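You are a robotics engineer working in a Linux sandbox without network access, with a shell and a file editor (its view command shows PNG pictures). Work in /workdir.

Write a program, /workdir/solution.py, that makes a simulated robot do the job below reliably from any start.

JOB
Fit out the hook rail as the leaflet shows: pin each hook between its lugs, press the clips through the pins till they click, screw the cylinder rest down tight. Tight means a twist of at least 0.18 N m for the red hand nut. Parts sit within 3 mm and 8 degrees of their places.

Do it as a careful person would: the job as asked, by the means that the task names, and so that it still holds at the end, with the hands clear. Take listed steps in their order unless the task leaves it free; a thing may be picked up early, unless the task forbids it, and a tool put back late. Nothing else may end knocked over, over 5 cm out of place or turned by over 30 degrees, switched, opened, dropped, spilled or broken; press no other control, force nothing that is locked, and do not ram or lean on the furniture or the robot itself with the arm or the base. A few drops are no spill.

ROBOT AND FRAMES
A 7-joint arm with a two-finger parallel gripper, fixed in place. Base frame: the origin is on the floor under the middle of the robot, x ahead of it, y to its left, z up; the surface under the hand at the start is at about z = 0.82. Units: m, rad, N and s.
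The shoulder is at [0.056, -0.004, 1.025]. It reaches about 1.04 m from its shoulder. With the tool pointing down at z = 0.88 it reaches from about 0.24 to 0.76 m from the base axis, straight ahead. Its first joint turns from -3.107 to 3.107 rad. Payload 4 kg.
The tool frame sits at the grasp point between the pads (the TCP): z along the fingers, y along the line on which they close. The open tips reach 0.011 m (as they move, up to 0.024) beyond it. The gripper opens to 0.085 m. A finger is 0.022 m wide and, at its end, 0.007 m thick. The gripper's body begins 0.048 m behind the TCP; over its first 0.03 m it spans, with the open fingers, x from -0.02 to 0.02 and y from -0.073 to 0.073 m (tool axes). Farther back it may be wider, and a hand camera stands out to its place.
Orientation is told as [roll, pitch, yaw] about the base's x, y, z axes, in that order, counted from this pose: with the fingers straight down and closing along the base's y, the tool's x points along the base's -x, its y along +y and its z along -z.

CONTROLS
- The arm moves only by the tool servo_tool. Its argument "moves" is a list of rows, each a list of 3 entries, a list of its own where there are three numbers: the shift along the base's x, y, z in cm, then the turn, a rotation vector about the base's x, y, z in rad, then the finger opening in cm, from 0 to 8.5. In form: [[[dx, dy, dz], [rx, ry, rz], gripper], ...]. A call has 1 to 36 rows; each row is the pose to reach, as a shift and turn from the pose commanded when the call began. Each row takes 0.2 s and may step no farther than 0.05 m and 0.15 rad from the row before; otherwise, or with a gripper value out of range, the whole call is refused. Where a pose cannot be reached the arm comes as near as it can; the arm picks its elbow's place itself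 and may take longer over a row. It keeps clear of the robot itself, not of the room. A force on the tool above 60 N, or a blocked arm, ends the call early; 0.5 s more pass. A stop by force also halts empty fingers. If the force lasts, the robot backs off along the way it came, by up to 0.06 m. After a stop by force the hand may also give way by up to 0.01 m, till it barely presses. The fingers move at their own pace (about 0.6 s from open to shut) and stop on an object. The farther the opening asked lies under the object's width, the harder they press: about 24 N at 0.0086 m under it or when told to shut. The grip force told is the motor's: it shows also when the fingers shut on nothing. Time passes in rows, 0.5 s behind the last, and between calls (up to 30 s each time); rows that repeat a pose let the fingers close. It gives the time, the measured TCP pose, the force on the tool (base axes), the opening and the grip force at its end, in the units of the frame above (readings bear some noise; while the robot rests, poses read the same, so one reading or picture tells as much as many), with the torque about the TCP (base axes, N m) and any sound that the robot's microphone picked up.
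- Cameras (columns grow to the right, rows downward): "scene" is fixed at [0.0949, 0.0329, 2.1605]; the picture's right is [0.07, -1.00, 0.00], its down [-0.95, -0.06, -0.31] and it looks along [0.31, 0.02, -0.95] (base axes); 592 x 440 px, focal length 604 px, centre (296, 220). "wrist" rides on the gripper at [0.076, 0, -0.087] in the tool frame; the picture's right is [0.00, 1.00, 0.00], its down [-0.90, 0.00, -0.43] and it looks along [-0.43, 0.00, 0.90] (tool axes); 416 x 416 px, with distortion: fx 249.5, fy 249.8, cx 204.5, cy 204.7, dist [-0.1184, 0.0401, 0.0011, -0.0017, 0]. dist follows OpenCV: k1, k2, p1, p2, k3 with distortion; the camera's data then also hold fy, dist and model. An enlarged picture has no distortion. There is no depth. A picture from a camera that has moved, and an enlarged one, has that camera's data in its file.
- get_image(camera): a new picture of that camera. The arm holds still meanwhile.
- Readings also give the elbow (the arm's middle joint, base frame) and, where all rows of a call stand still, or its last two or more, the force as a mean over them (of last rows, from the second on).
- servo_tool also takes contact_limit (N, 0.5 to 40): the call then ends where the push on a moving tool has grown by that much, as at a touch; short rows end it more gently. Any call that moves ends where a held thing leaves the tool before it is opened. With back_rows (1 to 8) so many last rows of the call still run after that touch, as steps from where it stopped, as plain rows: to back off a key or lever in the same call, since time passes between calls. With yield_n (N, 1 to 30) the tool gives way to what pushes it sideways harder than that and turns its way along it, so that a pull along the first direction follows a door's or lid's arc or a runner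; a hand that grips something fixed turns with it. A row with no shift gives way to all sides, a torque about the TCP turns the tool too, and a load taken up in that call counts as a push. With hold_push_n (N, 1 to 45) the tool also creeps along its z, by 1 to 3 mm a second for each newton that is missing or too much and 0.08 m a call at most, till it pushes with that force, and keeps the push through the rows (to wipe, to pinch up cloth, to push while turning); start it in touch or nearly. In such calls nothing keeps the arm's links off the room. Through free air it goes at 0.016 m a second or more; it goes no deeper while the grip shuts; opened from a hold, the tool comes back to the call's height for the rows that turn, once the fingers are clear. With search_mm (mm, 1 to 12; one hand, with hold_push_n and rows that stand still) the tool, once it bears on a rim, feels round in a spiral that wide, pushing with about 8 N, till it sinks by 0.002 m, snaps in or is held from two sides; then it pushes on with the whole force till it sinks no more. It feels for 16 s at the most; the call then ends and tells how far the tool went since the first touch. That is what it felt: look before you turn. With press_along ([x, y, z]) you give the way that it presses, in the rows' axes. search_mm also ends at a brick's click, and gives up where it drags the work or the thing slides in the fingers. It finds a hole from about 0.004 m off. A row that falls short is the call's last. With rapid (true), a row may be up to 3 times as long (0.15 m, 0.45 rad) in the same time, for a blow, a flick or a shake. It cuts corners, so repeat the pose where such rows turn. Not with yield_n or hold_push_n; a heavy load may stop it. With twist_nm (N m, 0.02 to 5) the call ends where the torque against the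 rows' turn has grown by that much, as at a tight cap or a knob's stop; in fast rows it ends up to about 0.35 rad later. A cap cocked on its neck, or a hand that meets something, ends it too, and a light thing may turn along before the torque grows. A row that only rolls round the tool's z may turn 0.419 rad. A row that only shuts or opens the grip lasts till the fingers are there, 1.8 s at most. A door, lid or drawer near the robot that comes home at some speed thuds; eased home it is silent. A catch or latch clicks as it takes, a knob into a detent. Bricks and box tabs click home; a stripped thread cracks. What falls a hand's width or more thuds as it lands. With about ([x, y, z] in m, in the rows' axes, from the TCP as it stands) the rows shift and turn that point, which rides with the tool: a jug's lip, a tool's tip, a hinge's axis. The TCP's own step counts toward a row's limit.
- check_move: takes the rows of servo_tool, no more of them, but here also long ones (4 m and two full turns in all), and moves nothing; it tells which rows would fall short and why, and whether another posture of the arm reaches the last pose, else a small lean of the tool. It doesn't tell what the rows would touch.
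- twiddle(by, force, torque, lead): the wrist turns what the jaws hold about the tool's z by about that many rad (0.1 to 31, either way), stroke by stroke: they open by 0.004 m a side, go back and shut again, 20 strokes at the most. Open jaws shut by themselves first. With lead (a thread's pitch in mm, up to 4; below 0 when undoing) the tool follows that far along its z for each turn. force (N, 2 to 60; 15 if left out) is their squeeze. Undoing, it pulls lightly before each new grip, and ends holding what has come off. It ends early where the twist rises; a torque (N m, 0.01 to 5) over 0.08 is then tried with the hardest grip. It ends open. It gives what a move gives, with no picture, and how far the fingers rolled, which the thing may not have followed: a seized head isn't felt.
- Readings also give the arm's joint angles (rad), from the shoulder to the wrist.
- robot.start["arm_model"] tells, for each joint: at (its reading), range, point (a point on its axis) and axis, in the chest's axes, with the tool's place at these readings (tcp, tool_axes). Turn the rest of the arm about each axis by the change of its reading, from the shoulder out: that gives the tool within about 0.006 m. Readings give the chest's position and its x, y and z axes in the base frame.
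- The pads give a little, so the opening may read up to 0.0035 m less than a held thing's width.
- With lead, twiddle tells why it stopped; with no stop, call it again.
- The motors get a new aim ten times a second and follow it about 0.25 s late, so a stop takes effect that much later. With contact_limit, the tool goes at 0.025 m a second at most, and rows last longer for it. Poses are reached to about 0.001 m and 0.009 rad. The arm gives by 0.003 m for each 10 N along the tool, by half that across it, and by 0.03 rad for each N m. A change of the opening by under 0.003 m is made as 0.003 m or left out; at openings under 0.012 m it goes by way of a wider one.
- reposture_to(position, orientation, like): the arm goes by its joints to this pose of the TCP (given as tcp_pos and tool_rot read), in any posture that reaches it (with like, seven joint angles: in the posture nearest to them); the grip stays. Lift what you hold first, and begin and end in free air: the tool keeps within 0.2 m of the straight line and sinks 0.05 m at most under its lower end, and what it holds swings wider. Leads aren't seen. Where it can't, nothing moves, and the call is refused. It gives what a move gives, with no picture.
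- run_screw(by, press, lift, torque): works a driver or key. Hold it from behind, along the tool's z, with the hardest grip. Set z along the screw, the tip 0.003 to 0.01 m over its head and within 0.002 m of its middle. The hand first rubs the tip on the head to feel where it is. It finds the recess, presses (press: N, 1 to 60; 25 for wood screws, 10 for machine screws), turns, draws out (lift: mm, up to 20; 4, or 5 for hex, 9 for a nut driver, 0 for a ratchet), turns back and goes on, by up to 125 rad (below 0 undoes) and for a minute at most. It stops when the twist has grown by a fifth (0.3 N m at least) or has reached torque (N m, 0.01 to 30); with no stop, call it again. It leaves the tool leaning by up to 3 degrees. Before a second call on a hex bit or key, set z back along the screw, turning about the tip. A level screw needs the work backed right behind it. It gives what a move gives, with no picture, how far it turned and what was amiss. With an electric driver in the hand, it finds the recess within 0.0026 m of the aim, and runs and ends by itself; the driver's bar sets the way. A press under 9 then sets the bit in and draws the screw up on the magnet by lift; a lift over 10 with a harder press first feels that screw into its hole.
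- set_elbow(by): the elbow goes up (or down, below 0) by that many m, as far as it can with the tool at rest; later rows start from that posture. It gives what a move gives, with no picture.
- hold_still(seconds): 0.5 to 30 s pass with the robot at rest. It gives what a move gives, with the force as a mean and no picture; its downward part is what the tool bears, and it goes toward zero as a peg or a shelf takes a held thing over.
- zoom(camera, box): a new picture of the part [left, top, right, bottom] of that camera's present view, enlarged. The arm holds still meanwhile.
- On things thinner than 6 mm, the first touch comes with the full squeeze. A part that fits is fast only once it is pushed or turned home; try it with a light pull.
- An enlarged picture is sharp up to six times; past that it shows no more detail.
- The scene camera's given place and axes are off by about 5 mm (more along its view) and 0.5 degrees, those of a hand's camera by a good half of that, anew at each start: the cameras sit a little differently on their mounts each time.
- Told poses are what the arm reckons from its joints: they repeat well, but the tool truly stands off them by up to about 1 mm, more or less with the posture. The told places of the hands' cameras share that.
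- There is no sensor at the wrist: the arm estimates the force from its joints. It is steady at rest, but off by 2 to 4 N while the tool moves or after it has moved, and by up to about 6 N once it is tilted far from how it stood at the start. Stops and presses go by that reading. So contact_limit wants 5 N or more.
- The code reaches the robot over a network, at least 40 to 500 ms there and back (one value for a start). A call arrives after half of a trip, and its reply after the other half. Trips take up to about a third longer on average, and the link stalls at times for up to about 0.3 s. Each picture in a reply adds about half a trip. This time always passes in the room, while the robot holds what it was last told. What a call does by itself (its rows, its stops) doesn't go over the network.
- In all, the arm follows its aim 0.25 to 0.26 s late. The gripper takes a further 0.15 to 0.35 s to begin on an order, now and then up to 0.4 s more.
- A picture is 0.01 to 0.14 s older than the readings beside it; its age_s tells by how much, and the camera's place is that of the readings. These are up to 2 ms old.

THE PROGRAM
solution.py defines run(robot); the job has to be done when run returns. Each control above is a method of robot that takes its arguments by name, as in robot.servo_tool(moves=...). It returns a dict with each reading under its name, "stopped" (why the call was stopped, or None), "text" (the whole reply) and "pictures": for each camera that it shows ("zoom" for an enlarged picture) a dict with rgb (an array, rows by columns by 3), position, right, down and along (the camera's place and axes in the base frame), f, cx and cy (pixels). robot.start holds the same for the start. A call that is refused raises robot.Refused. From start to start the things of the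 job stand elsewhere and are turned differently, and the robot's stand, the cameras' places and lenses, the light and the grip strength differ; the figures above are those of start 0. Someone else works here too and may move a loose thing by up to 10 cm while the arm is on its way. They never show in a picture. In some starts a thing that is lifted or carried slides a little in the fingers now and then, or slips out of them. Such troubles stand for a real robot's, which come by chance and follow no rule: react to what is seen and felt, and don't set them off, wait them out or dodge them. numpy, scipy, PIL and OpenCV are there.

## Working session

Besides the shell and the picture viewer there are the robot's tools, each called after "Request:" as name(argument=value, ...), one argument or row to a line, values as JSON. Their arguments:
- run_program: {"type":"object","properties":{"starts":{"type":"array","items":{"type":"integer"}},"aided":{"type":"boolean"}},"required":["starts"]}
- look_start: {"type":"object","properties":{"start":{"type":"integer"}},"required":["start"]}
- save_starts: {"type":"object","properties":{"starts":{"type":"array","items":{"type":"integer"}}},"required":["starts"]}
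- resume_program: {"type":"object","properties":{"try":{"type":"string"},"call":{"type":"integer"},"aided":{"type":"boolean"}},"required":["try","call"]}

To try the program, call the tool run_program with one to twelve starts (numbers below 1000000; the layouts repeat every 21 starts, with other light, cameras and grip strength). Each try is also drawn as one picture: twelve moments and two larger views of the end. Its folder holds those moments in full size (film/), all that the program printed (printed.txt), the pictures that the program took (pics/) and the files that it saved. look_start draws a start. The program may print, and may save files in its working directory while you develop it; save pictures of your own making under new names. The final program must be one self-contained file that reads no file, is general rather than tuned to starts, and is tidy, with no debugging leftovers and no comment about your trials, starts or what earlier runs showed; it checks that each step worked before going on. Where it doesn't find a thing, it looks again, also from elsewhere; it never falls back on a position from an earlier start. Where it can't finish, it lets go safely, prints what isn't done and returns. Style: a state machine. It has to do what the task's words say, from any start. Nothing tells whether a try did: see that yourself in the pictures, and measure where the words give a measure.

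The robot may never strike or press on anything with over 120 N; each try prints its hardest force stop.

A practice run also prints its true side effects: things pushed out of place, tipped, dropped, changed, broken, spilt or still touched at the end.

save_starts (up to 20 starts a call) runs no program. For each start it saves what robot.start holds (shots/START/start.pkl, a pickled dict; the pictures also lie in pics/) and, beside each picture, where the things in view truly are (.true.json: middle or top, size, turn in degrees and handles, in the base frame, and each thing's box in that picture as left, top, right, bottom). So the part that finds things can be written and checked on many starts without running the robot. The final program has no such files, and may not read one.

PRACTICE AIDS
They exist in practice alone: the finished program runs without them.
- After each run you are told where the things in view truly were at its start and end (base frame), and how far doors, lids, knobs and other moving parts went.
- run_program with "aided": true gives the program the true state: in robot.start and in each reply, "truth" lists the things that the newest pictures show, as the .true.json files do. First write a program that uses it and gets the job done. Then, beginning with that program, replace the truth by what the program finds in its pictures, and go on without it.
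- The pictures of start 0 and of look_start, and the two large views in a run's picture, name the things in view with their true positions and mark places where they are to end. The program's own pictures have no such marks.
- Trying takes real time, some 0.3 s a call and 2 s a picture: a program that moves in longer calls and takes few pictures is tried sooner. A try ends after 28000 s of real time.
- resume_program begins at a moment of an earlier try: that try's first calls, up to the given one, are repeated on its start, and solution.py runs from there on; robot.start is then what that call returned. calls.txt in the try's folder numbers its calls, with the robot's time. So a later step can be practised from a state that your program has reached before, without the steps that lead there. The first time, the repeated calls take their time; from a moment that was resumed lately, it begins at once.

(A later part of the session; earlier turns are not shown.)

```bash
cd /workdir; grep -E "no ik|refused|go:" runs/005_start0/printed.txt | tr '\n' ';'; cat > tmp/show.py <<'E'
import sys,pickle,cv2,numpy as np
D=pickle.load(open(sys.argv[1],'rb'))
if len(sys.argv)==2:
    print(' | '.join(f"{i} {d['name']} {d['az']},{d['el']} f{d['pic']['f']:.0f}" for i,d in enumerate(D))); sys.exit()
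nc=int(sys.argv[2]); sc=float(sys.argv[3]); ims=[]
for i in map(int,sys.argv[4:]):
    im=np.ascontiguousarray(D[i]['pic']['rgb'][::-1,::-1,::-1]); im=(255*(im/255.)**0.75).astype(np.uint8)
    im=cv2.resize(im,None,fx=sc,fy=sc,interpolation=cv2.INTER_CUBIC)
    cv2.putText(im,f"{i} {D[i]['name']} {D[i]['az']},{D[i]['el']}",(3,14),0,0.5,(0,255,0),1); ims.append(im)
while len(ims)%nc: ims.append(ims[0]*0)
cv2.imwrite('tmp/a.png',np.vstack([np.hstack(ims[i:i+nc]) for i in range(0,len(ims),nc)]))
E
python3 tmp/show.py runs/005_start0/data.pkl
```

```text
no ik lugL 0 90;no ik lugL 90 90;no ik lugL -70 35;no ik lugL -90 25;no ik stud 0 90;no ik lugR 0 90;no ik pin 5 90;no ik pin 95 40;no ik clip 5 90;no ik clip 95 50;no ik clip 95 20;no ik hook 58 90;no ik rest 58 90;no ik nut 0 90;0 lugL 180,90 f1365 | 1 lugL 180,90 f570 | 2 lugL 0,55 f1368 | 3 lugL 0,55 f570 | 4 lugL 0,20 f1372 | 5 lugL 0,20 f572 | 6 lugL 70,35 f1370 | 7 lugL 70,35 f572 | 8 lugL 90,30 f1372 | 9 lugL 90,30 f572 | 10 lugL 180,65 f1378 | 11 lugL 180,65 f575 | 12 stud 180,90 f1167 | 13 stud 0,55 f1172 | 14 stud 0,20 f1167 | 15 stud -60,35 f1166 | 16 stud 60,35 f1168 | 17 lugR 180,90 f1373 | 18 lugR 180,90 f573 | 19 lugR 0,55 f1372 | 20 lugR 0,55 f572 | 21 lugR 0,20 f1370 | 22 lugR 0,20 f572 | 23 lugR -90,35 f1363 | 24 lugR -90,35 f569 | 25 lugR 70,35 f1370 | 26 lugR 70,35 f572 | 27 pin 185,90 f1168 | 28 pin 185,90 f350 | 29 pin 5,50 f1168 | 30 pin 5,50 f350 | 31 pin 5,20 f1168 | 32 pin 5,20 f349 | 33 pin -85,30 f1170 | 34 pin -85,30 f350 | 35 pin 50,25 f1167 | 36 pin 50,25 f350 | 37 clip 5,45 f1462 | 38 clip 5,15 f1460 | 39 clip 50,25 f1468 | 40 hook 238,90 f890 | 41 hook 238,90 f1036 | 42 hook 238,90 f534 | 43 hook 58,45 f887 | 44 hook 58,45 f1162 | 45 hook 58,45 f554 | 46 hook 58,15 f886 | 47 hook 58,15 f1244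 | 48 hook 58,15 f558 | 49 hook -32,45 f888 | 50 hook -32,45 f982 | 51 hook -32,45 f511 | 52 hook -32,15 f889 | 53 hook -32,15 f969 | 54 hook -32,15 f490 | 55 hook 148,60 f888 | 56 hook 148,60 f985 | 57 hook 148,60 f517 | 58 hook 15,30 f888 | 59 hook 15,30 f1148 | 60 hook 15,30 f544 | 61 rest 238,90 f632 | 62 rest 58,45 f631 | 63 rest -32,50 f630 | 64 rest -32,25 f629 | 65 rest 148,70 f630 | 66 nut 180,90 f1483 | 67 nut 0,50 f1483 | 68 nut -60,20 f1483
```

```bash
cd /workdir; cp runs/005_start0/data.pkl tmp/d0.pkl; python3 tmp/show.py tmp/d0.pkl 4 1 0 2 4 6 8 23 25 9 12 13 14 15
```

```text
(no output)
```

View /workdir/tmp/a.png

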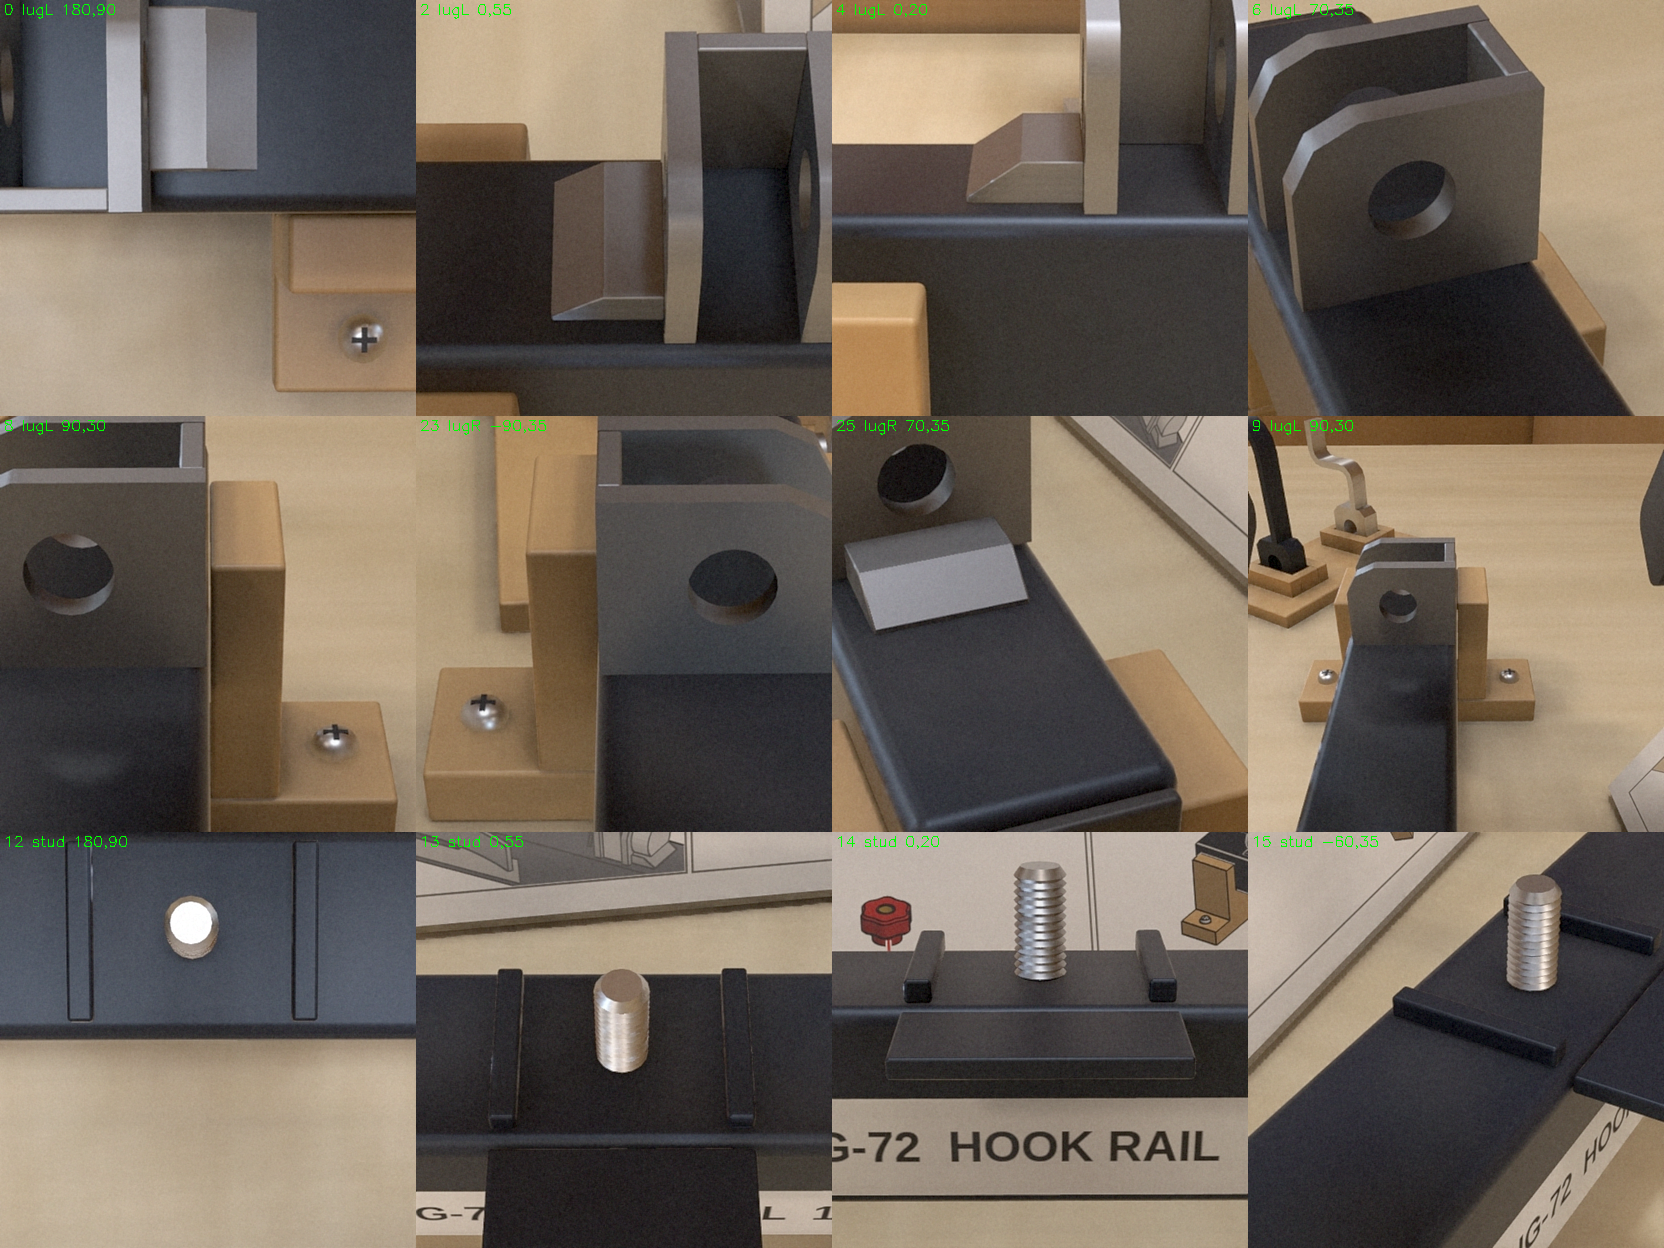

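```bash
cd /workdir; python3 tmp/show.py tmp/d0.pkl 4 1 27 29 31 33 35 37 38 39 28 66 67 68; cp tmp/a.png tmp/b.png; python3 tmp/show.py tmp/d0.pkl 4 1 40 43 46 52 58 41 47 53 54 61 62 64
```

```text
(no output)
```

View /workdir/tmp/b.png

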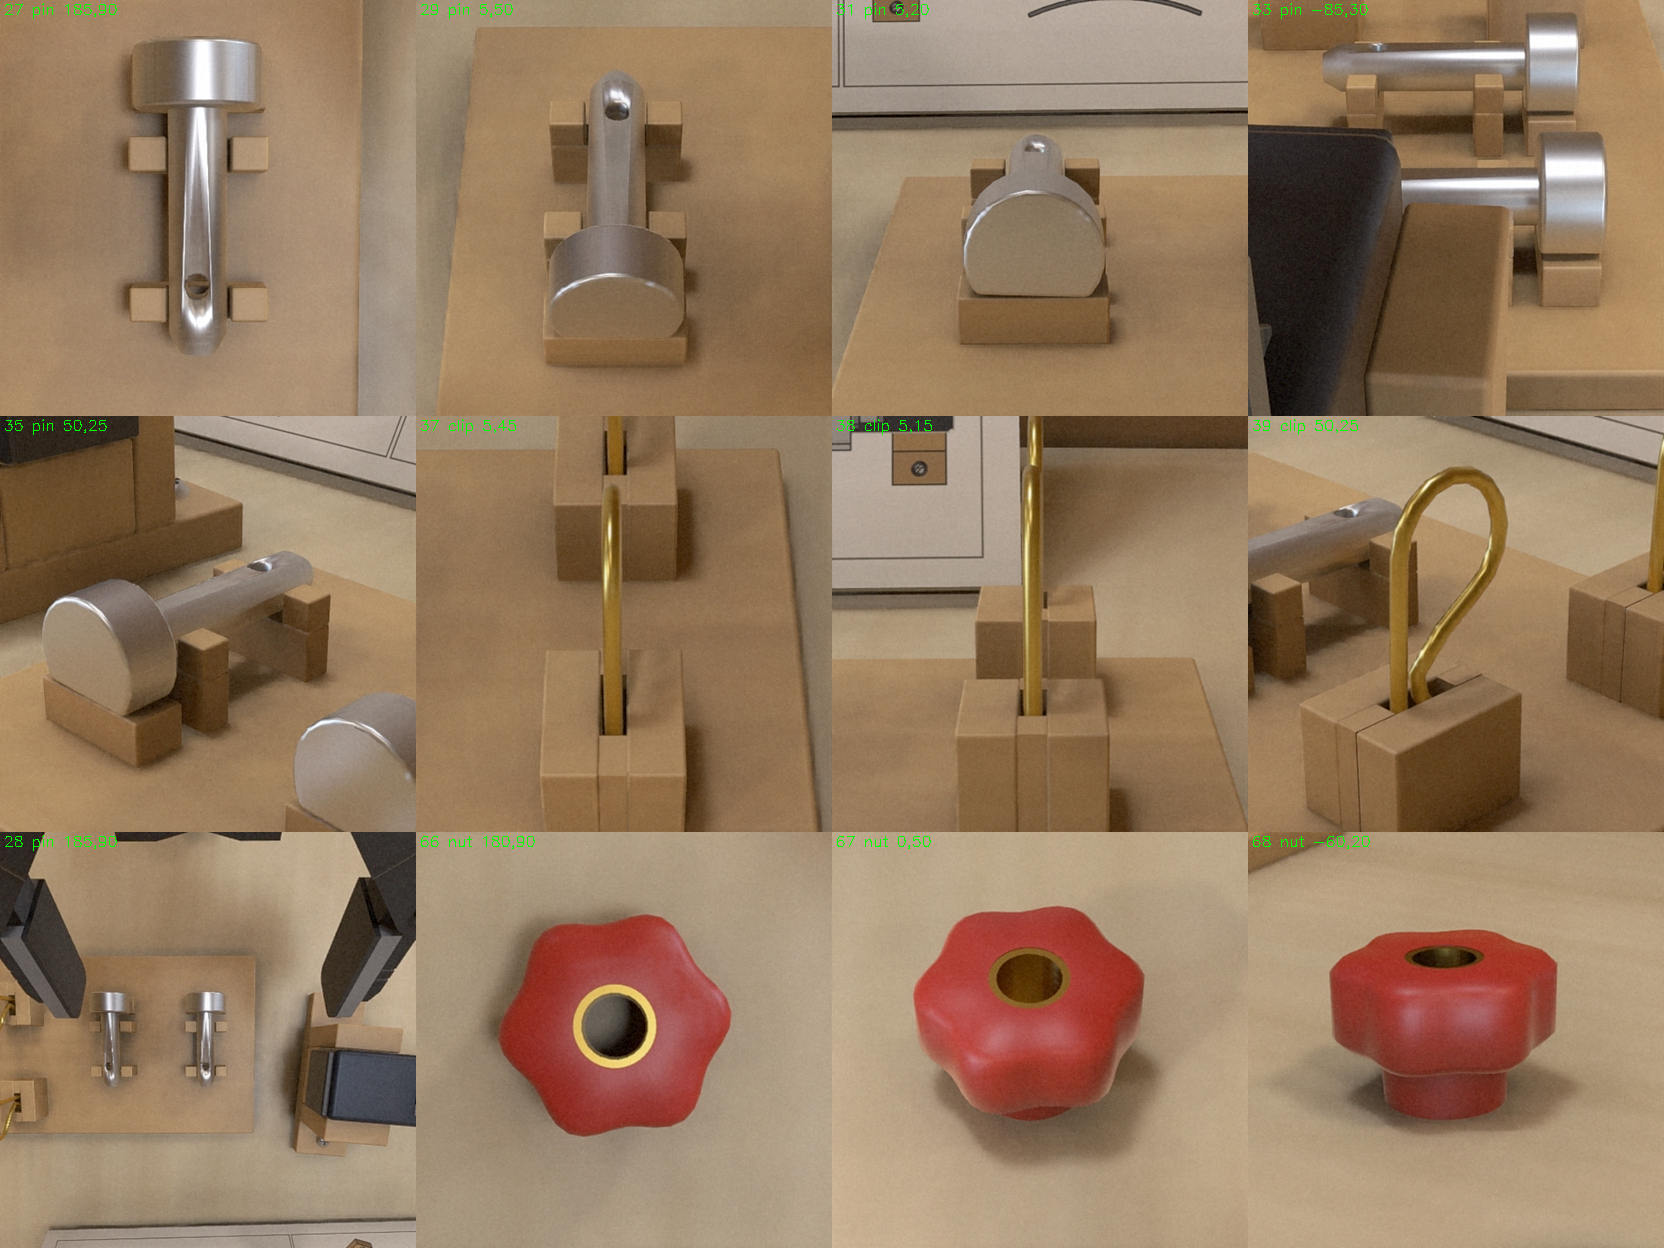

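View /workdir/tmp/a.png

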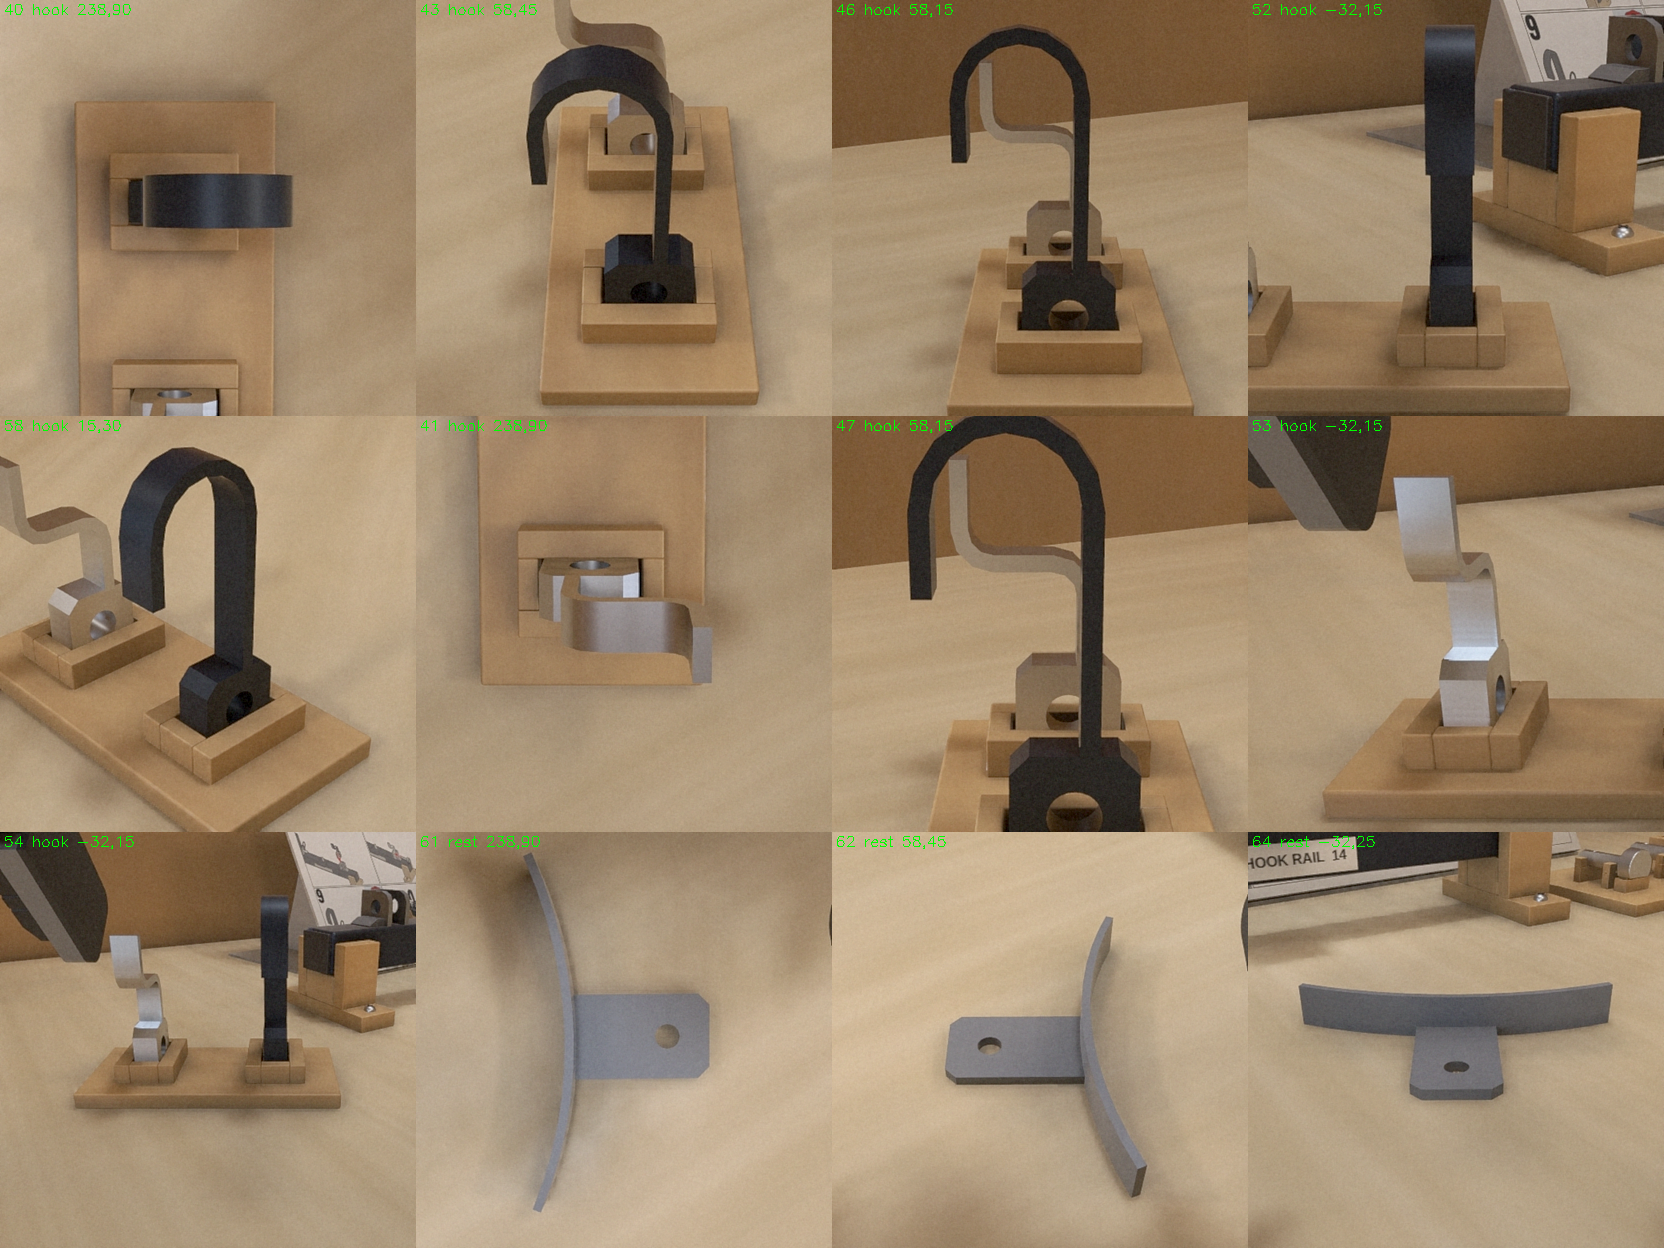

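```bash
cd /workdir; cat > tmp/tri.py <<'E'
import pickle,numpy as np
np.set_printoptions(precision=1,suppress=True,linewidth=160)
D=pickle.load(open('tmp/d0.pkl','rb'))
def ray(i,u,v):
    p=D[i]['pic']; u=415-u%416; v=415-v%416
    d=p['along']+p['right']*(u-p['cx'])/p['f']+p['down']*(v-p['cy'])/p['f']; return p['position'],d/np.linalg.norm(d)
def tri(*o):
    A=np.zeros((3,3));b=np.zeros(3);rs=[ray(*x) for x in o]
    for c,d in rs: M=np.eye(3)-np.outer(d,d);A+=M;b+=M@c
    P=np.linalg.solve(A,b); return P
def frame(x,y,z,yaw):
    a=np.radians(yaw); R=np.array([[np.cos(a),-np.sin(a),0],[np.sin(a),np.cos(a),0],[0,0,1]]); return np.array([x,y,z]),R
def loc(F,P): return F[1].T@(P-F[0])*1000
def onp(F,ax,val,i,*pts):
    out=[]
    for u,v in pts:
        c,d=ray(i,u,v); c=loc(F,c); d=F[1].T@d; out.append(c+d*(val-c[ax])/d[ax])
    return ' '.join(str(o) for o in out)
if __name__=='__main__':
    S=tri((12,190,922),(13,625,985),(14,1040,865),(15,1535,882)); print('stud',S*1000)
    F=frame(S[0],S[1],0.82,-90)
    print('lugL front bottom outer',loc(F,tri((2,665,342),(4,1084,213))))
    print('lugL top back outer',loc(F,tri((2,666,33),(0,141,211))))
    print('lugL inner plate: back top',loc(F,tri((6,1544,87),(8,204,481))),'back bottom',loc(F,tri((6,1538,258),(8,204,667))))
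    print('hole',loc(F,tri((6,1411,200),(8,68,574))))
    print('ramp top front',loc(F,tri((2,604,297),(4,1021,163))),'toe',loc(F,tri((2,552,319),(4,967,201))))
    print('rib',loc(F,tri((13,516,1115),(14,931,981))),loc(F,tri((13,730,1115),(14,1150,981))))
    print('screw',loc(F,tri((0,364,339),(8,335,732))))
    F=frame(.533,.349,0.828,-122)
    print('cyl hook',onp(F,0,6,46,(1022,330),(1023,284),(1036,269),(1073,269),(1090,269),(1102,269),(1115,284),(1090,100),(1074,100),(1019,28),(1020,45),(950,100),(966,100),(952,162),(969,162),(1068,300),(1048,320),(1088,320)))
    print('pocket',onp(F,0,12,46,(996,343),(1141,343),(997,374)))
    print('hose',onp(F,0,-60,47,(1016,677),(1030,660),(1107,660),(1121,677),(950,461),(966,461),(950,530),(967,530),(985,568),(990,555),(1050,565),(1050,580),(1077,595),(1067,694),(1046,715)))
    print('hose top',onp(F,2,75,41,(693,628),(712,628),(711,683)), onp(F,2,52,41,(566,600),(690,600)))
    print('hookblock',onp(F,2,0,40,(76,101),(275,101)),onp(F,2,10,40,(111,154),(238,154),(111,249),(238,249)))
    F=frame(.454,.074,0.82,58)
    print('rest',onp(F,2,3,61,(667,1036),(655,1036),(710,1004),(698,993),(710,1068),(698,1079),(576,995),(576,1079)),onp(F,2,16,61,(524,857),(531,854),(565,1036),(573,1036),(533,1208),(540,1212)))
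    F=frame(.609,-.145,0.82,5)
    print('pin',onp(F,2,22,27,(132,45),(261,45),(132,103),(261,103),(168,200),(226,200),(197,355),(180,352)),onp(F,2,27,27,(197,286),(185,286)), onp(F,2,22,27,(129,137),(166,170),(231,137),(268,170),(129,287),(268,320)))
    print('pin hole',loc(F,tri((27,197,286),(29,617,110),(35,261,566))))
    F=frame(.618,-.199,0.82,-85)
    print('pinblock',onp(F,2,8,28,(254,957),(252,1131)))
    F=frame(.605,-.256,0.82,-85)
    print('clip',onp(F,0,0,39,(1398,710),(1399,560),(1420,500),(1464,473),(1497,515),(1480,580),(1420,675),(1420,697)))
    print('slot',onp(F,2,25,37,(540,776),(687,776),(545,651),(682,651),(599,735),(627,735)))
E
python3 tmp/tri.py
```

```text
stud [626.2  84.7 903.7]
lugL front bottom outer [-117.1  -13.1   66.5]
lugL top back outer [-115.7   15.1   93.5]
lugL inner plate: back top [-94.7  14.6  91.5] back bottom [-94.2  14.6  67.1]
hole [-95.   -1.6  79.5]
ramp top front [-125.    -9.5   71.7] toe [-131.8   -9.9   66.8]
rib [-16.4 -12.3  69.4] [ 14.8 -12.3  69.5]
screw [-149.5   37.5   18.3]
cyl hook [ 6.  -4.  10.6] [ 6.  -3.7 24.1] [ 6.  -0.2 28.4] [ 6.   9.8 28.5] [ 6.  14.3 28.5] [ 6.  17.6 28.5] [ 6.  21.2 24.2] [ 6.  13.3 73.4] [ 6.   9.3 73.4] [ 6.  -4.5 90.7] [ 6.  -4.2 86.7] [  6.  -21.9  73.3] [  6.  -17.8  73.3] [  6.  -21.9  57.5] [  6.  -17.5  57.5] [ 6.   8.6 19.5] [ 6.   3.1 13.6] [ 6.  14.1 13.6]
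pocket [ 12.  -10.9   9.3] [12.  28.3  9.4] [ 12.  -10.8   0. ]
hose [-60.   -3.6  23.9] [-60.   -0.2  28.1] [-60.   18.4  28.2] [-60.   21.9  24. ] [-60.  -18.5  74.8] [-60.  -14.9  74.8] [-60.  -18.9  59.2] [-60.  -14.9  59.2] [-60.  -10.8  50.4] [-60.   -9.6  53.4] [-60.    4.4  51.1] [-60.    4.5  47.6] [-60.   10.9  44. ] [-60.    8.8  19.6] [-60.    3.7  14.2]
hose top [-57.3 -12.6  75. ] [-57.3 -16.5  75. ] [-69.  -16.4  75. ] [-57.  15.  52.] [-57.1 -13.4  52. ]
hookblock [33.6 41.8  0. ] [ 33.6 -20.7   0. ] [16.6 29.9 10. ] [16.5 -8.7 10. ] [-12.3  30.3  10. ] [-12.4  -8.8  10. ]
rest [-1.6 14.   3. ] [-1.6  9.8  3. ] [-12.8  29.1   3. ] [-16.6  24.8   3. ] [ 9.7 29.3  3. ] [13.6 25.1  3. ] [-16.  -17.9   3. ] [ 13.5 -18.2   3. ] [-59.2 -33.4  16. ] [-60.1 -31.1  16. ] [ -1.6 -20.7  16. ] [ -1.6 -18.1  16. ] [ 56.8 -32.3  16. ] [ 58.2 -30.   16. ]
pin [-26.2 -13.   22. ] [-26.1   8.7  22. ] [-16.5 -13.   22. ] [-16.5   8.8  22. ] [-0.2 -7.  22. ] [-0.2  2.9 22. ] [26.4 -2.1 22. ] [25.9 -5.  22. ] [14.1 -2.  27. ] [14.1 -4.  27. ] [-10.8 -13.6  22. ] [-5.3 -7.3 22. ] [-10.8   3.7  22. ] [-5.3 10.  22. ] [ 14.6 -13.8  22. ] [20.3 10.1 22. ]
pin hole [14.3 -0.9 29.3]
pinblock [-81.7 -53.5   8. ] [-81.8  52.3   8. ]
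clip [  0.  -10.3  25.2] [ 0.  -9.6 46.7] [ 0.  -5.7 53.7] [ 0.   2.2 55.3] [ 0.   8.5 47.9] [ 0.   5.3 39.4] [ 0.  -6.2 29. ] [ 0.  -6.2 25.7]
slot [-10.6 -16.9  25. ] [  9.2 -16.9  25. ] [-10.7   6.4  25. ] [ 9.1  6.3 25. ] [-2.7 -9.6 25. ] [ 1.1 -9.6 25. ]
```

```bash
cd /workdir; cat > dev/a_core.py <<'E'
import cv2
import numpy as np
from scipy.spatial.transform import Rotation

MM = 1e-3
DEG = np.pi / 180
X, Y, Z = np.eye(3)


# ---------------------------------------------------------------- poses (4 x 4 matrices)

def shift(x=0.0, y=0.0, z=0.0):
    T = np.eye(4)
    T[:3, 3] = x, y, z
    return T


def turn(vector):
    T = np.eye(4)
    T[:3, :3] = Rotation.from_rotvec(vector).as_matrix()
    return T


def mm(x=0.0, y=0.0, z=0.0):
    return shift(x * MM, y * MM, z * MM)


def placed(x, y, z, yaw):
    return shift(x, y, z) @ turn(Z * yaw)


def inv(T):
    return np.linalg.inv(T)


def apply(T, points):
    return np.asarray(points) @ T[:3, :3].T + T[:3, 3]


def rotvec(T):
    return Rotation.from_matrix(T[:3, :3]).as_rotvec()


def nudge(d):
    """The pose of a small shift d[:3] and turn d[3:]."""
    return shift(*d[:3]) @ turn(d[3:])


def offset(A, B):
    """Shift and turn that lead from pose A to pose B, in the axes of A."""
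    D = inv(A) @ B
    return np.r_[D[:3, 3], rotvec(D)]


def heading(T):
    return np.arctan2(T[1, 0], T[0, 0])


def unit(v):
    return v / (np.linalg.norm(v, axis=-1, keepdims=True) + 1e-12)


def spread(x, y, z, roll, pitch, yaw):
    """Standard deviations of a pose, given in mm and degrees."""
    return np.array([x * MM, y * MM, z * MM, roll * DEG, pitch * DEG, yaw * DEG])


# ---------------------------------------------------------------- solids (built in mm, as lists of faces)

def face(loop, normal=None):
    loop = np.asarray(loop, float)
    if normal is None:
        normal = unit(np.cross(loop - loop[0], np.roll(loop, -1, 0) - loop[0]).sum(0))
    return loop, np.asarray(normal, float)


def arc(cx, cy, r, start=0.0, stop=360.0, n=24):
    t = np.linspace(start, stop, n, endpoint=abs(stop - start) < 360) * DEG
    return [(cx + r * np.cos(a), cy + r * np.sin(a)) for a in t]


def skin(rings, caps=True):
    """Faces between successive closed rings of points; each ring runs counter-clockwise about the way onward."""
    rings = np.asarray(rings, float)
    n = rings.shape[1]
    faces = [face([a[i], a[(i + 1) % n], b[(i + 1) % n], b[i]])
             for a, b in zip(rings, rings[1:]) for i in range(n)]
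    return faces + ([face(rings[0][::-1]), face(rings[-1])] if caps else [])


def lift(outline, axis, level):
    """Points of an outline in the plane across an axis (0: y, z; 1: z, x; 2: x, y)."""
    points = np.c_[np.full(len(outline), float(level)), np.asarray(outline, float)]
    return np.roll(points, axis, axis=1)


def prism(outline, axis, low, high, holes=()):
    faces = []
    for k, loop in enumerate([outline, *holes]):
        loop = np.asarray(loop, float)
        if (cv2.contourArea(loop.astype(np.float32), True) > 0) == (k > 0):
            loop = loop[::-1]
        a, b = lift(loop, axis, low), lift(loop, axis, high)
        faces += skin([a, b], False) + [face(a[::-1], -np.eye(3)[axis]), face(b, np.eye(3)[axis])]
    return faces


def rectangle(x0, x1, y0, y1):
    return [(x0, y0), (x1, y0), (x1, y1), (x0, y1)]


def box(x0, x1, y0, y1, z0, z1):
    return prism(rectangle(x0, x1, y0, y1), 2, z0, z1)


def lathe(profile, axis, centre=(0, 0), n=24):
    return skin([lift(arc(*centre, r, n=n), axis, level) for level, r in profile])


def wire(path, radius, n=10):
    """A round wire along a path in the y, z plane."""
    points = lift(path, 0, 0)
    along = unit(np.diff(points, axis=0))
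    along = unit(np.vstack([along[:1], along[:-1] + along[1:], along[-1:]]))
    ring = np.array(arc(0, 0, radius, n=n))
    return skin([p + ring[:, :1] * X + ring[:, 1:] * np.cross(t, X) for p, t in zip(points, along)])


def moved(faces, x=0.0, y=0.0, z=0.0, mirror=False):
    sign = np.array([-1.0 if mirror else 1.0, 1, 1])
    return [((loop + (x, y, z))[::int(sign[0])] * sign, normal * sign) for loop, normal in faces]


class Model:
    """The edges of a solid, to be matched with pictures, and its triangles, which hide edges."""

    def __init__(self, faces, plain=()):
        edges, triangles = {}, []
        for loop, normal in faces:
            for a, b in zip(loop, np.roll(loop, -1, 0)):
                ka, kb = tuple(np.round(a, 3)), tuple(np.round(b, 3))
                if ka != kb:
                    edges.setdefault((min(ka, kb), max(ka, kb)), [a, b]).append(normal)
        for loop, normal in [*faces, *plain]:
            triangles += [(loop[0], a, b, normal) for a, b in zip(loop[1:], loop[2:])]
        edges = np.array([e[:4] for e in edges.values() if len(e) >= 4]).reshape(-1, 4, 3)
        self.a, self.b, self.n1, self.n2 = edges[:, 0] * MM, edges[:, 1] * MM, edges[:, 2], edges[:, 3]
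        self.sharp = (self.n1 * self.n2).sum(1) < np.cos(38 * DEG)
        triangles = np.array(triangles)
        self.corners, self.normals = triangles[:, :3] * MM, triangles[:, 3]
        self.points = np.unique(self.corners.reshape(-1, 3), axis=0)
        self.centre = (self.points.min(0) + self.points.max(0)) / 2
        self.radius = np.linalg.norm(self.points - self.centre, axis=1).max()

    def edge_points(self, eye, step):
        """Points along the edges that face the eye, their directions, and which of them are on the outline."""
        f1, f2 = ((eye - self.a) * self.n1).sum(1) > 0, ((eye - self.a) * self.n2).sum(1) > 0
        keep = np.flatnonzero((f1 != f2) | (self.sharp & f1))
        way = self.b[keep] - self.a[keep]
        ends = np.cumsum(np.linalg.norm(way, axis=1))
        s = np.arange(step / 2, ends[-1], step)
        i = np.searchsorted(ends, s)
        along = unit(way[i])
        return self.b[keep][i] - along * (ends[i] - s)[:, None], along, (f1 != f2)[keep][i]

    def hides(self, eye, points):
        """Which of the points the solid hides from the eye. Fans of triangles count with their sign."""
        c = self.corners[((eye - self.corners[:, 0]) * self.normals).sum(1) > 0] - eye
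        rays = (points - eye).astype(np.float32)
        sides = [np.cross(c[:, k], c[:, (k + 1) % 3]) for k in range(3)]
        volume = (sides[0] * c[:, 2]).sum(1)
        sign = np.sign(volume)
        u, v, w = (rays @ (s * sign[:, None]).T.astype(np.float32) for s in sides)
        nearer = 1 - 0.25 * MM / np.linalg.norm(rays, axis=1, keepdims=True)
        hit = (u > 0) & (v > 0) & (w > 0) & (np.abs(volume) < (u + v + w) * nearer)
        return hit @ -sign > 0.5


# ---------------------------------------------------------------- pictures

class View:
    """A picture without distortion and the pose of its camera (axes: right, down, along)."""

    def __init__(self, picture, mount=np.eye(4)):
        self.f, self.centre = picture["f"], np.array([picture["cx"], picture["cy"]]) - PIXEL_ORIGIN
        self.rgb = np.ascontiguousarray(picture["rgb"])
        told = shift(*picture["position"])
        axes = np.array([picture["right"], picture["down"], picture["along"]]).T
        told[:3, :3] = Rotation.from_matrix(axes).as_matrix()
        self.told, self.pose = told, told @ mount
        self.size = np.array(self.rgb.shape[1::-1])
        self.tone = np.log(cv2.GaussianBlur(self.rgb.astype(np.float32), (0, 0), 0.9) + 25)
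        self.occluders = []

    @property
    def eye(self):
        return self.pose[:3, 3]

    def project(self, points):
        q = (np.asarray(points) - self.eye) @ self.pose[:3, :3]
        return q[..., :2] / np.maximum(q[..., 2:], 1e-3) * self.f + self.centre

    def ray(self, pixels):
        q = (np.asarray(pixels, float) - self.centre) / self.f
        return unit(np.concatenate([q, np.ones_like(q[..., :1])], -1) @ self.pose[:3, :3].T)

    def on_level(self, pixels, z):
        d = self.ray(pixels)
        return self.eye + d * (z - self.eye[2]) / d[..., 2:]

    def inside(self, pixels, margin=3):
        return ((pixels > margin) & (pixels < self.size - 1 - margin)).all(-1)

    def pixel(self, point):
        """The width of a pixel at a point."""
        return max((point - self.eye) @ self.pose[:3, 2], 0.02) / self.f


PIXEL_ORIGIN = 0.5


def sample(image, pixels):
    grid = pixels.reshape(len(pixels), -1, 2).astype(np.float32)
    values = cv2.remap(image, grid, None, cv2.INTER_LINEAR, borderMode=cv2.BORDER_REPLICATE)
    return values.reshape(pixels.shape[:-1] + image.shape[2:])


class Outline:
    """The visible edge points of a model in a view, and how they move across their edges with its pose."""

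    def __init__(self, view, model, T, others=(), gap=4.0):
        self.view = view
        eye = apply(inv(T), view.eye)
        nearest = apply(T, model.centre)
        self.scale = view.pixel(nearest)
        local, along, rim = model.edge_points(eye, gap * self.scale)
        points = apply(T, local)
        pixels = view.project(points)
        tangent = view.project(points + along @ T[:3, :3].T * 0.1 * MM) - pixels
        keep = np.flatnonzero(view.inside(pixels) & (np.linalg.norm(tangent, axis=1) * self.scale > 0.025 * MM))
        for solid, S in [(model, T), *others, *view.occluders]:
            if len(keep):
                keep = keep[~solid.hides(apply(inv(S), view.eye), apply(inv(S), points[keep]))]
        self.local, self.points, self.pixels, self.rim = local[keep], points[keep], pixels[keep], rim[keep]
        self.tangent = unit(tangent[keep])
        self.normal = self.tangent[:, ::-1] * (1, -1)
        q = (self.points - view.eye) @ view.pose[:3, :3]
        inward = np.c_[self.normal, -(self.normal * q[:, :2]).sum(1) / q[:, 2]] * view.f / q[:, 2:]
        self.gradient = inward @ view.pose[:3, :3].T
        own = self.gradient @ T[:3, :3]
        self.jacobian = np.c_[own, np.cross(self.local, own)]

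    def __len__(self):
        return len(self.points)

    def response(self, reach):
        """How much of an edge the picture has at each whole pixel across each point, from -reach to reach."""
        across = np.arange(-reach - 1, reach + 2)[None, :, None] * self.normal[:, None]
        line = sum(sample(self.view.tone, self.pixels[:, None] + across + k * self.tangent[:, None])
                   for k in (-3, -1.5, 0, 1.5, 3)) / 5
        slope = line[:, 2:] - line[:, :-2]
        grey = slope.mean(2, keepdims=True)
        return np.sqrt(grey[..., 0] ** 2 + 4 * ((slope - grey) ** 2).mean(2))

    def peaks(self, reach):
        """Strength (0 to 1) and exact place of the edges found across each point."""
        r = self.response(reach + 1)
        left, mid, right = r[:, :-2], r[:, 1:-1], r[:, 2:]
        top = (mid > left) & (mid >= right)
        place = np.arange(-reach, reach + 1) + np.where(top, (right - left) / (4 * mid - 2 * left - 2 * right + 1e-9), 0)
        return top * mid ** 2 / (mid ** 2 + 0.045 ** 2), place
E
cat > dev/calib.py <<'E'
import sys,pickle; sys.path.insert(0,'dev')
exec(open('dev/a_core.py').read())
np.set_printoptions(precision=2,suppress=True,linewidth=170)
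class P(dict):
    __getattr__=dict.__getitem__
def rail(p):
    f=[]
    plate=[(p.ly0,p.rt),(p.ly1,p.rt),(p.ly1,p.lt),(p.lc1,p.lt),(p.lc2y,p.lc2z),(p.ly0,p.lc3)]
    hole=[arc(p.hy,p.hz,p.hr)]
    for m in (0,1):
        g=prism(plate,0,p.lx-p.lg-p.lw,p.lx-p.lg,hole)+prism(plate,0,p.lx+p.lg,p.lx+p.lg+p.lw,hole)
        g+=box(p.lx-p.lg,p.lx+p.lg,p.bw,p.ly1,p.rt,p.lt-0.01)
        x=p.lx+p.lg+p.lw
        g+=prism([(p.rt,x),(p.kz,x),(p.kz,p.kx),(p.rt,p.kt)],1,p.ky0,p.ky1)
        g+=box(p.rib0,p.rib1,p.riby0,p.riby1,p.rt,p.ribz)
        g+=box(p.fx0,p.fx1,-p.fy,p.fy,0,p.fz)+box(p.cx0,p.cx1,-p.cy1,-p.cy0,p.fz,p.cz)+box(p.cx0,p.cx1,p.cy0,p.cy1,p.fz,p.cz)
        f+=moved(g,mirror=m)
    f+=box(-p.rl,p.rl,-p.rw,p.rw,p.rb,p.rt)+box(-p.sx,p.sx,p.sy0,p.sy1,p.sz0,p.sz1)
    f+=lathe([(p.rt,p.sr),(p.st-p.sc,p.sr),(p.st,p.sr2)],2,(0,p.sy))
    return f
def eye(p): return [(p.sy1,p.et),(p.ew-p.ec,p.et),(p.ew,p.et-p.ec),(p.ew,-p.eb),(-p.ew,-p.eb),(-p.ew,p.et-p.ec),(p.ec-p.ew,p.et),(p.sy0,p.et)]
def cyl(p):
    c=(p.sy1+p.jy)/2; r=(p.sy1-p.jy)/2; t=p.sy1-p.sy0
    o=eye(p)+arc(c,p.jz,r-t,0,180,9)+[(p.jy+t,p.je),(p.jy,p.je)]+arc(c,p.jz,r,180,0,9)
    return prism(o,0,-p.w,p.w,[arc(0,0,p.hr)])
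def hose(p):
    t=p.sy1-p.sy0
    o=eye(p)+arc(p.sy0-p.r1,p.z0-p.r1,p.r1,0,90,4)+arc(p.jy+t+p.r2,p.z0+t+p.r2,p.r2+t,270,180,4)+[(p.jy,p.top),(p.jy+t,p.top)]+arc(p.jy+t+p.r2,p.z0+t+p.r2,p.r2,180,270,4)+arc(p.sy0-p.r1,p.z0-p.r1,p.r1+t,90,0,4)
    return prism(o,0,-p.w,p.w,[arc(0,0,p.hr)])
def hblock(p):
    f=box(-p.l,p.l,-p.w,p.w,0,p.h)
    for s in (-1,1): f+=moved(prism(rectangle(-p.ox,p.ox,-p.oy,p.oy),2,p.h,p.ph,[rectangle(-p.ix,p.ix,-p.iy,p.iy)]),s*p.d,p.y)
    return f
def pin(p):
    a=np.degrees(np.arcsin(p.flat/p.R))
    f=prism(arc(0,0,p.R,-a,180+a,22),0,-p.hl,0)+lathe([(0,p.r),(p.tx,p.r),(p.L,p.tr)],0)
    ring=np.array(arc(p.hx,0,p.hr,n=12)); top=np.c_[ring,np.sqrt(p.r**2-ring[:,1]**2)+0.05]
    return f+skin([top-[0,0,0.02],top])
def pblock(p):
    f=box(-p.l,p.l,-p.w,p.w,0,p.h)
    for x in (p.x1,p.x2):
        g=box(-p.bw,p.bw,p.b0,p.b1,p.h,p.bz)
        for y in (p.y1,p.y2): g+=prism([(p.h,-p.uo),(p.uz,-p.uo),(p.uz,-p.ui),(p.ub,-p.ui),(p.ub,p.ui),(p.uz,p.ui),(p.uz,p.uo),(p.h,p.uo)],1,y-p.ut,y+p.ut)
        f+=moved(g,x)
    for y in (p.sy1,p.sy2): f+=moved(prism(rectangle(-p.ox,p.ox,-p.oy,p.oy),2,p.h,p.ph,[rectangle(-p.ix,p.ix,-p.iy,p.iy)]),p.sx,y)
    return f
def clip(p):
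    return wire([(0,0),(0,p.cz)]+arc(p.R,p.cz,p.R,165,p.a,11)+[(p.ny,p.nz),(p.ny,p.nz-3)],p.r)
def rest(p):
    o=[(-p.w,p.y0),(p.w,p.y0),(p.w,p.y1-p.c),(p.w-p.c,p.y1),(p.c-p.w,p.y1),(-p.w,p.y1-p.c)]
    return prism(o,2,0,p.t,[arc(0,0,p.hr)])+prism(arc(0,p.by-p.R,p.R,90-p.a,90+p.a,17)+arc(0,p.by-p.R,p.R-p.bt,90+p.a,90-p.a,17),2,0,p.h)
def nut(p):
    t=np.arange(48)*2*np.pi/48
    ring=lambda d,z: np.c_[(p.r-d+p.a*np.cos(6*t))*np.cos(t),(p.r-d+p.a*np.cos(6*t))*np.sin(t),np.full(48,z)]
    return skin([ring(p.e,p.z0),ring(p.e*.3,p.z0+p.e*.3),ring(0,p.z0+p.e),ring(0,p.h-p.e),ring(p.e*.3,p.h-p.e*.3),ring(p.e,p.h)])+lathe([(0,p.br),(p.z0,p.br)],2)+prism(arc(0,0,p.ir),2,p.h,p.h+.05,[arc(0,0,p.hr)])
PAR=dict(
 rail=P(ly0=-14,ly1=15,rt=66,lt=92,lc1=-7,lc2y=-12,lc2z=89.5,lc3=85,hy=-1,hz=79.5,hr=6,lx=105,lg=6.7,lw=4,bw=12,kz=72,kx=124,kt=131,ky0=-10,ky1=10,rib0=15.5,rib1=19,riby0=-13,riby1=14,ribz=69,fx0=135,fx1=165,fy=45,fz=12,cx0=137,cx1=163,cy0=15.5,cy1=27,cz=60,rl=165,rw=15,rb=36,sx=20,sy0=-35,sy1=-15,sz0=63,sz1=66,sr=4,st=84,sc=1,sr2=3,sy=0),
 cyl=P(sy0=1,sy1=5.3,et=14.3,ew=12.6,ec=4,eb=14,jy=-30.5,jz=59,je=43.5,w=6,hr=5.5),
 hose=P(sy0=1,sy1=5,et=14.3,ew=12.6,ec=4,eb=14,jy=-27.5,r1=5,r2=5,z0=34,top=61,w=6,hr=5.5),
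 hblock=P(l=65,w=32,h=8,ox=14,oy=19.6,ph=18,ix=7,iy=13.6,d=33,y=0),
 pin=P(R=11,flat=6,hl=10,r=5,tx=38,L=43,tr=3,hx=31,hr=2),
 pblock=P(l=85,w=55,h=8,x1=-55,x2=0,bw=11,b0=-31,b1=-22,bz=16,y1=-13,y2=12,uo=12,ui=5.5,uz=24,ub=17,ut=3,sx=55,sy1=-28,sy2=28,ox=10,oy=11.6,ph=25,ix=2,iy=5),
 clip=P(cz=38,R=9,a=-45,ny=3.5,nz=20,r=1.2),
 rest=P(w=15,y0=-32,y1=15,c=4,t=3,hr=4.3,by=-32,R=140,a=25,bt=2.6,h=16),
 nut=P(r=14,a=1,e=1.5,z0=8,h=20,br=8,ir=5.5,hr=4.3))
FN=dict(rail=rail,cyl=cyl,hose=hose,hblock=hblock,pin=pin,pblock=pblock,clip=clip,rest=rest,nut=nut)
def pl(x,y,z,yaw): return placed(x,y,z,yaw*DEG)
OBJ=[['rail',pl(.6262,.0847,.82,-90)],['cyl',pl(.533,.349,.842,-122)@mm(0,8.7,0)],['hose',pl(.533,.349,.842,-122)@mm(-66,8.7,0)],['hblock',pl(.533,.349,.82,-122)@mm(-32,9.5,0)],
 ['pin',pl(.609,-.145,.842,5)@mm(-16.5,-1,0)],['pin',pl(.614,-.2,.842,5)@mm(-16.5,-1,0)],['pblock',pl(.618,-.199,.82,-85)],['clip',pl(.605,-.256,.828,-85)@mm(0,-9.7,0)],['rest',pl(.454,.074,.82,58)@mm(-1,15,0)],['nut',pl(.466,-.159,.82,-23)]]
def draw(view,objs,sc=1.0,lines=False):
    im=(255*(view.rgb[:,:,::-1]/255.)**0.75).astype(np.uint8); im=cv2.resize(im,None,fx=sc,fy=sc,interpolation=cv2.INTER_CUBIC)
    for k,(m,T) in enumerate(objs):
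        if np.linalg.norm(apply(T,m.centre)-view.eye)>0.6: continue
        o=Outline(view,m,T,[x for j,x in enumerate(objs) if j!=k],gap=4)
        for u in o.pixels: cv2.circle(im,tuple(np.round(((u+.5)*sc-.5)*8).astype(int)),4,(0,255,0) if k%2==0 else (255,255,0),-1,cv2.LINE_AA,3)
    return im
def sheet(ims,nc,out='tmp/a.png'):
    ims=list(ims)
    while len(ims)%nc: ims.append(ims[0]*0)
    cv2.imwrite(out,np.vstack([np.hstack(ims[i:i+nc]) for i in range(0,len(ims),nc)]))
if __name__=='__main__':
    D=pickle.load(open('tmp/d0.pkl','rb'))
    M={k:Model(FN[k](PAR[k])) for k in FN}
    objs=[(M[k],T) for k,T in OBJ]
    sheet([draw(View(D[i]['pic']),objs)[::-1,::-1] for i in map(int,sys.argv[1:])],4)
E
python3 dev/calib.py 3 7 14 30 35 39 46 62
```

```text
(no output)
```

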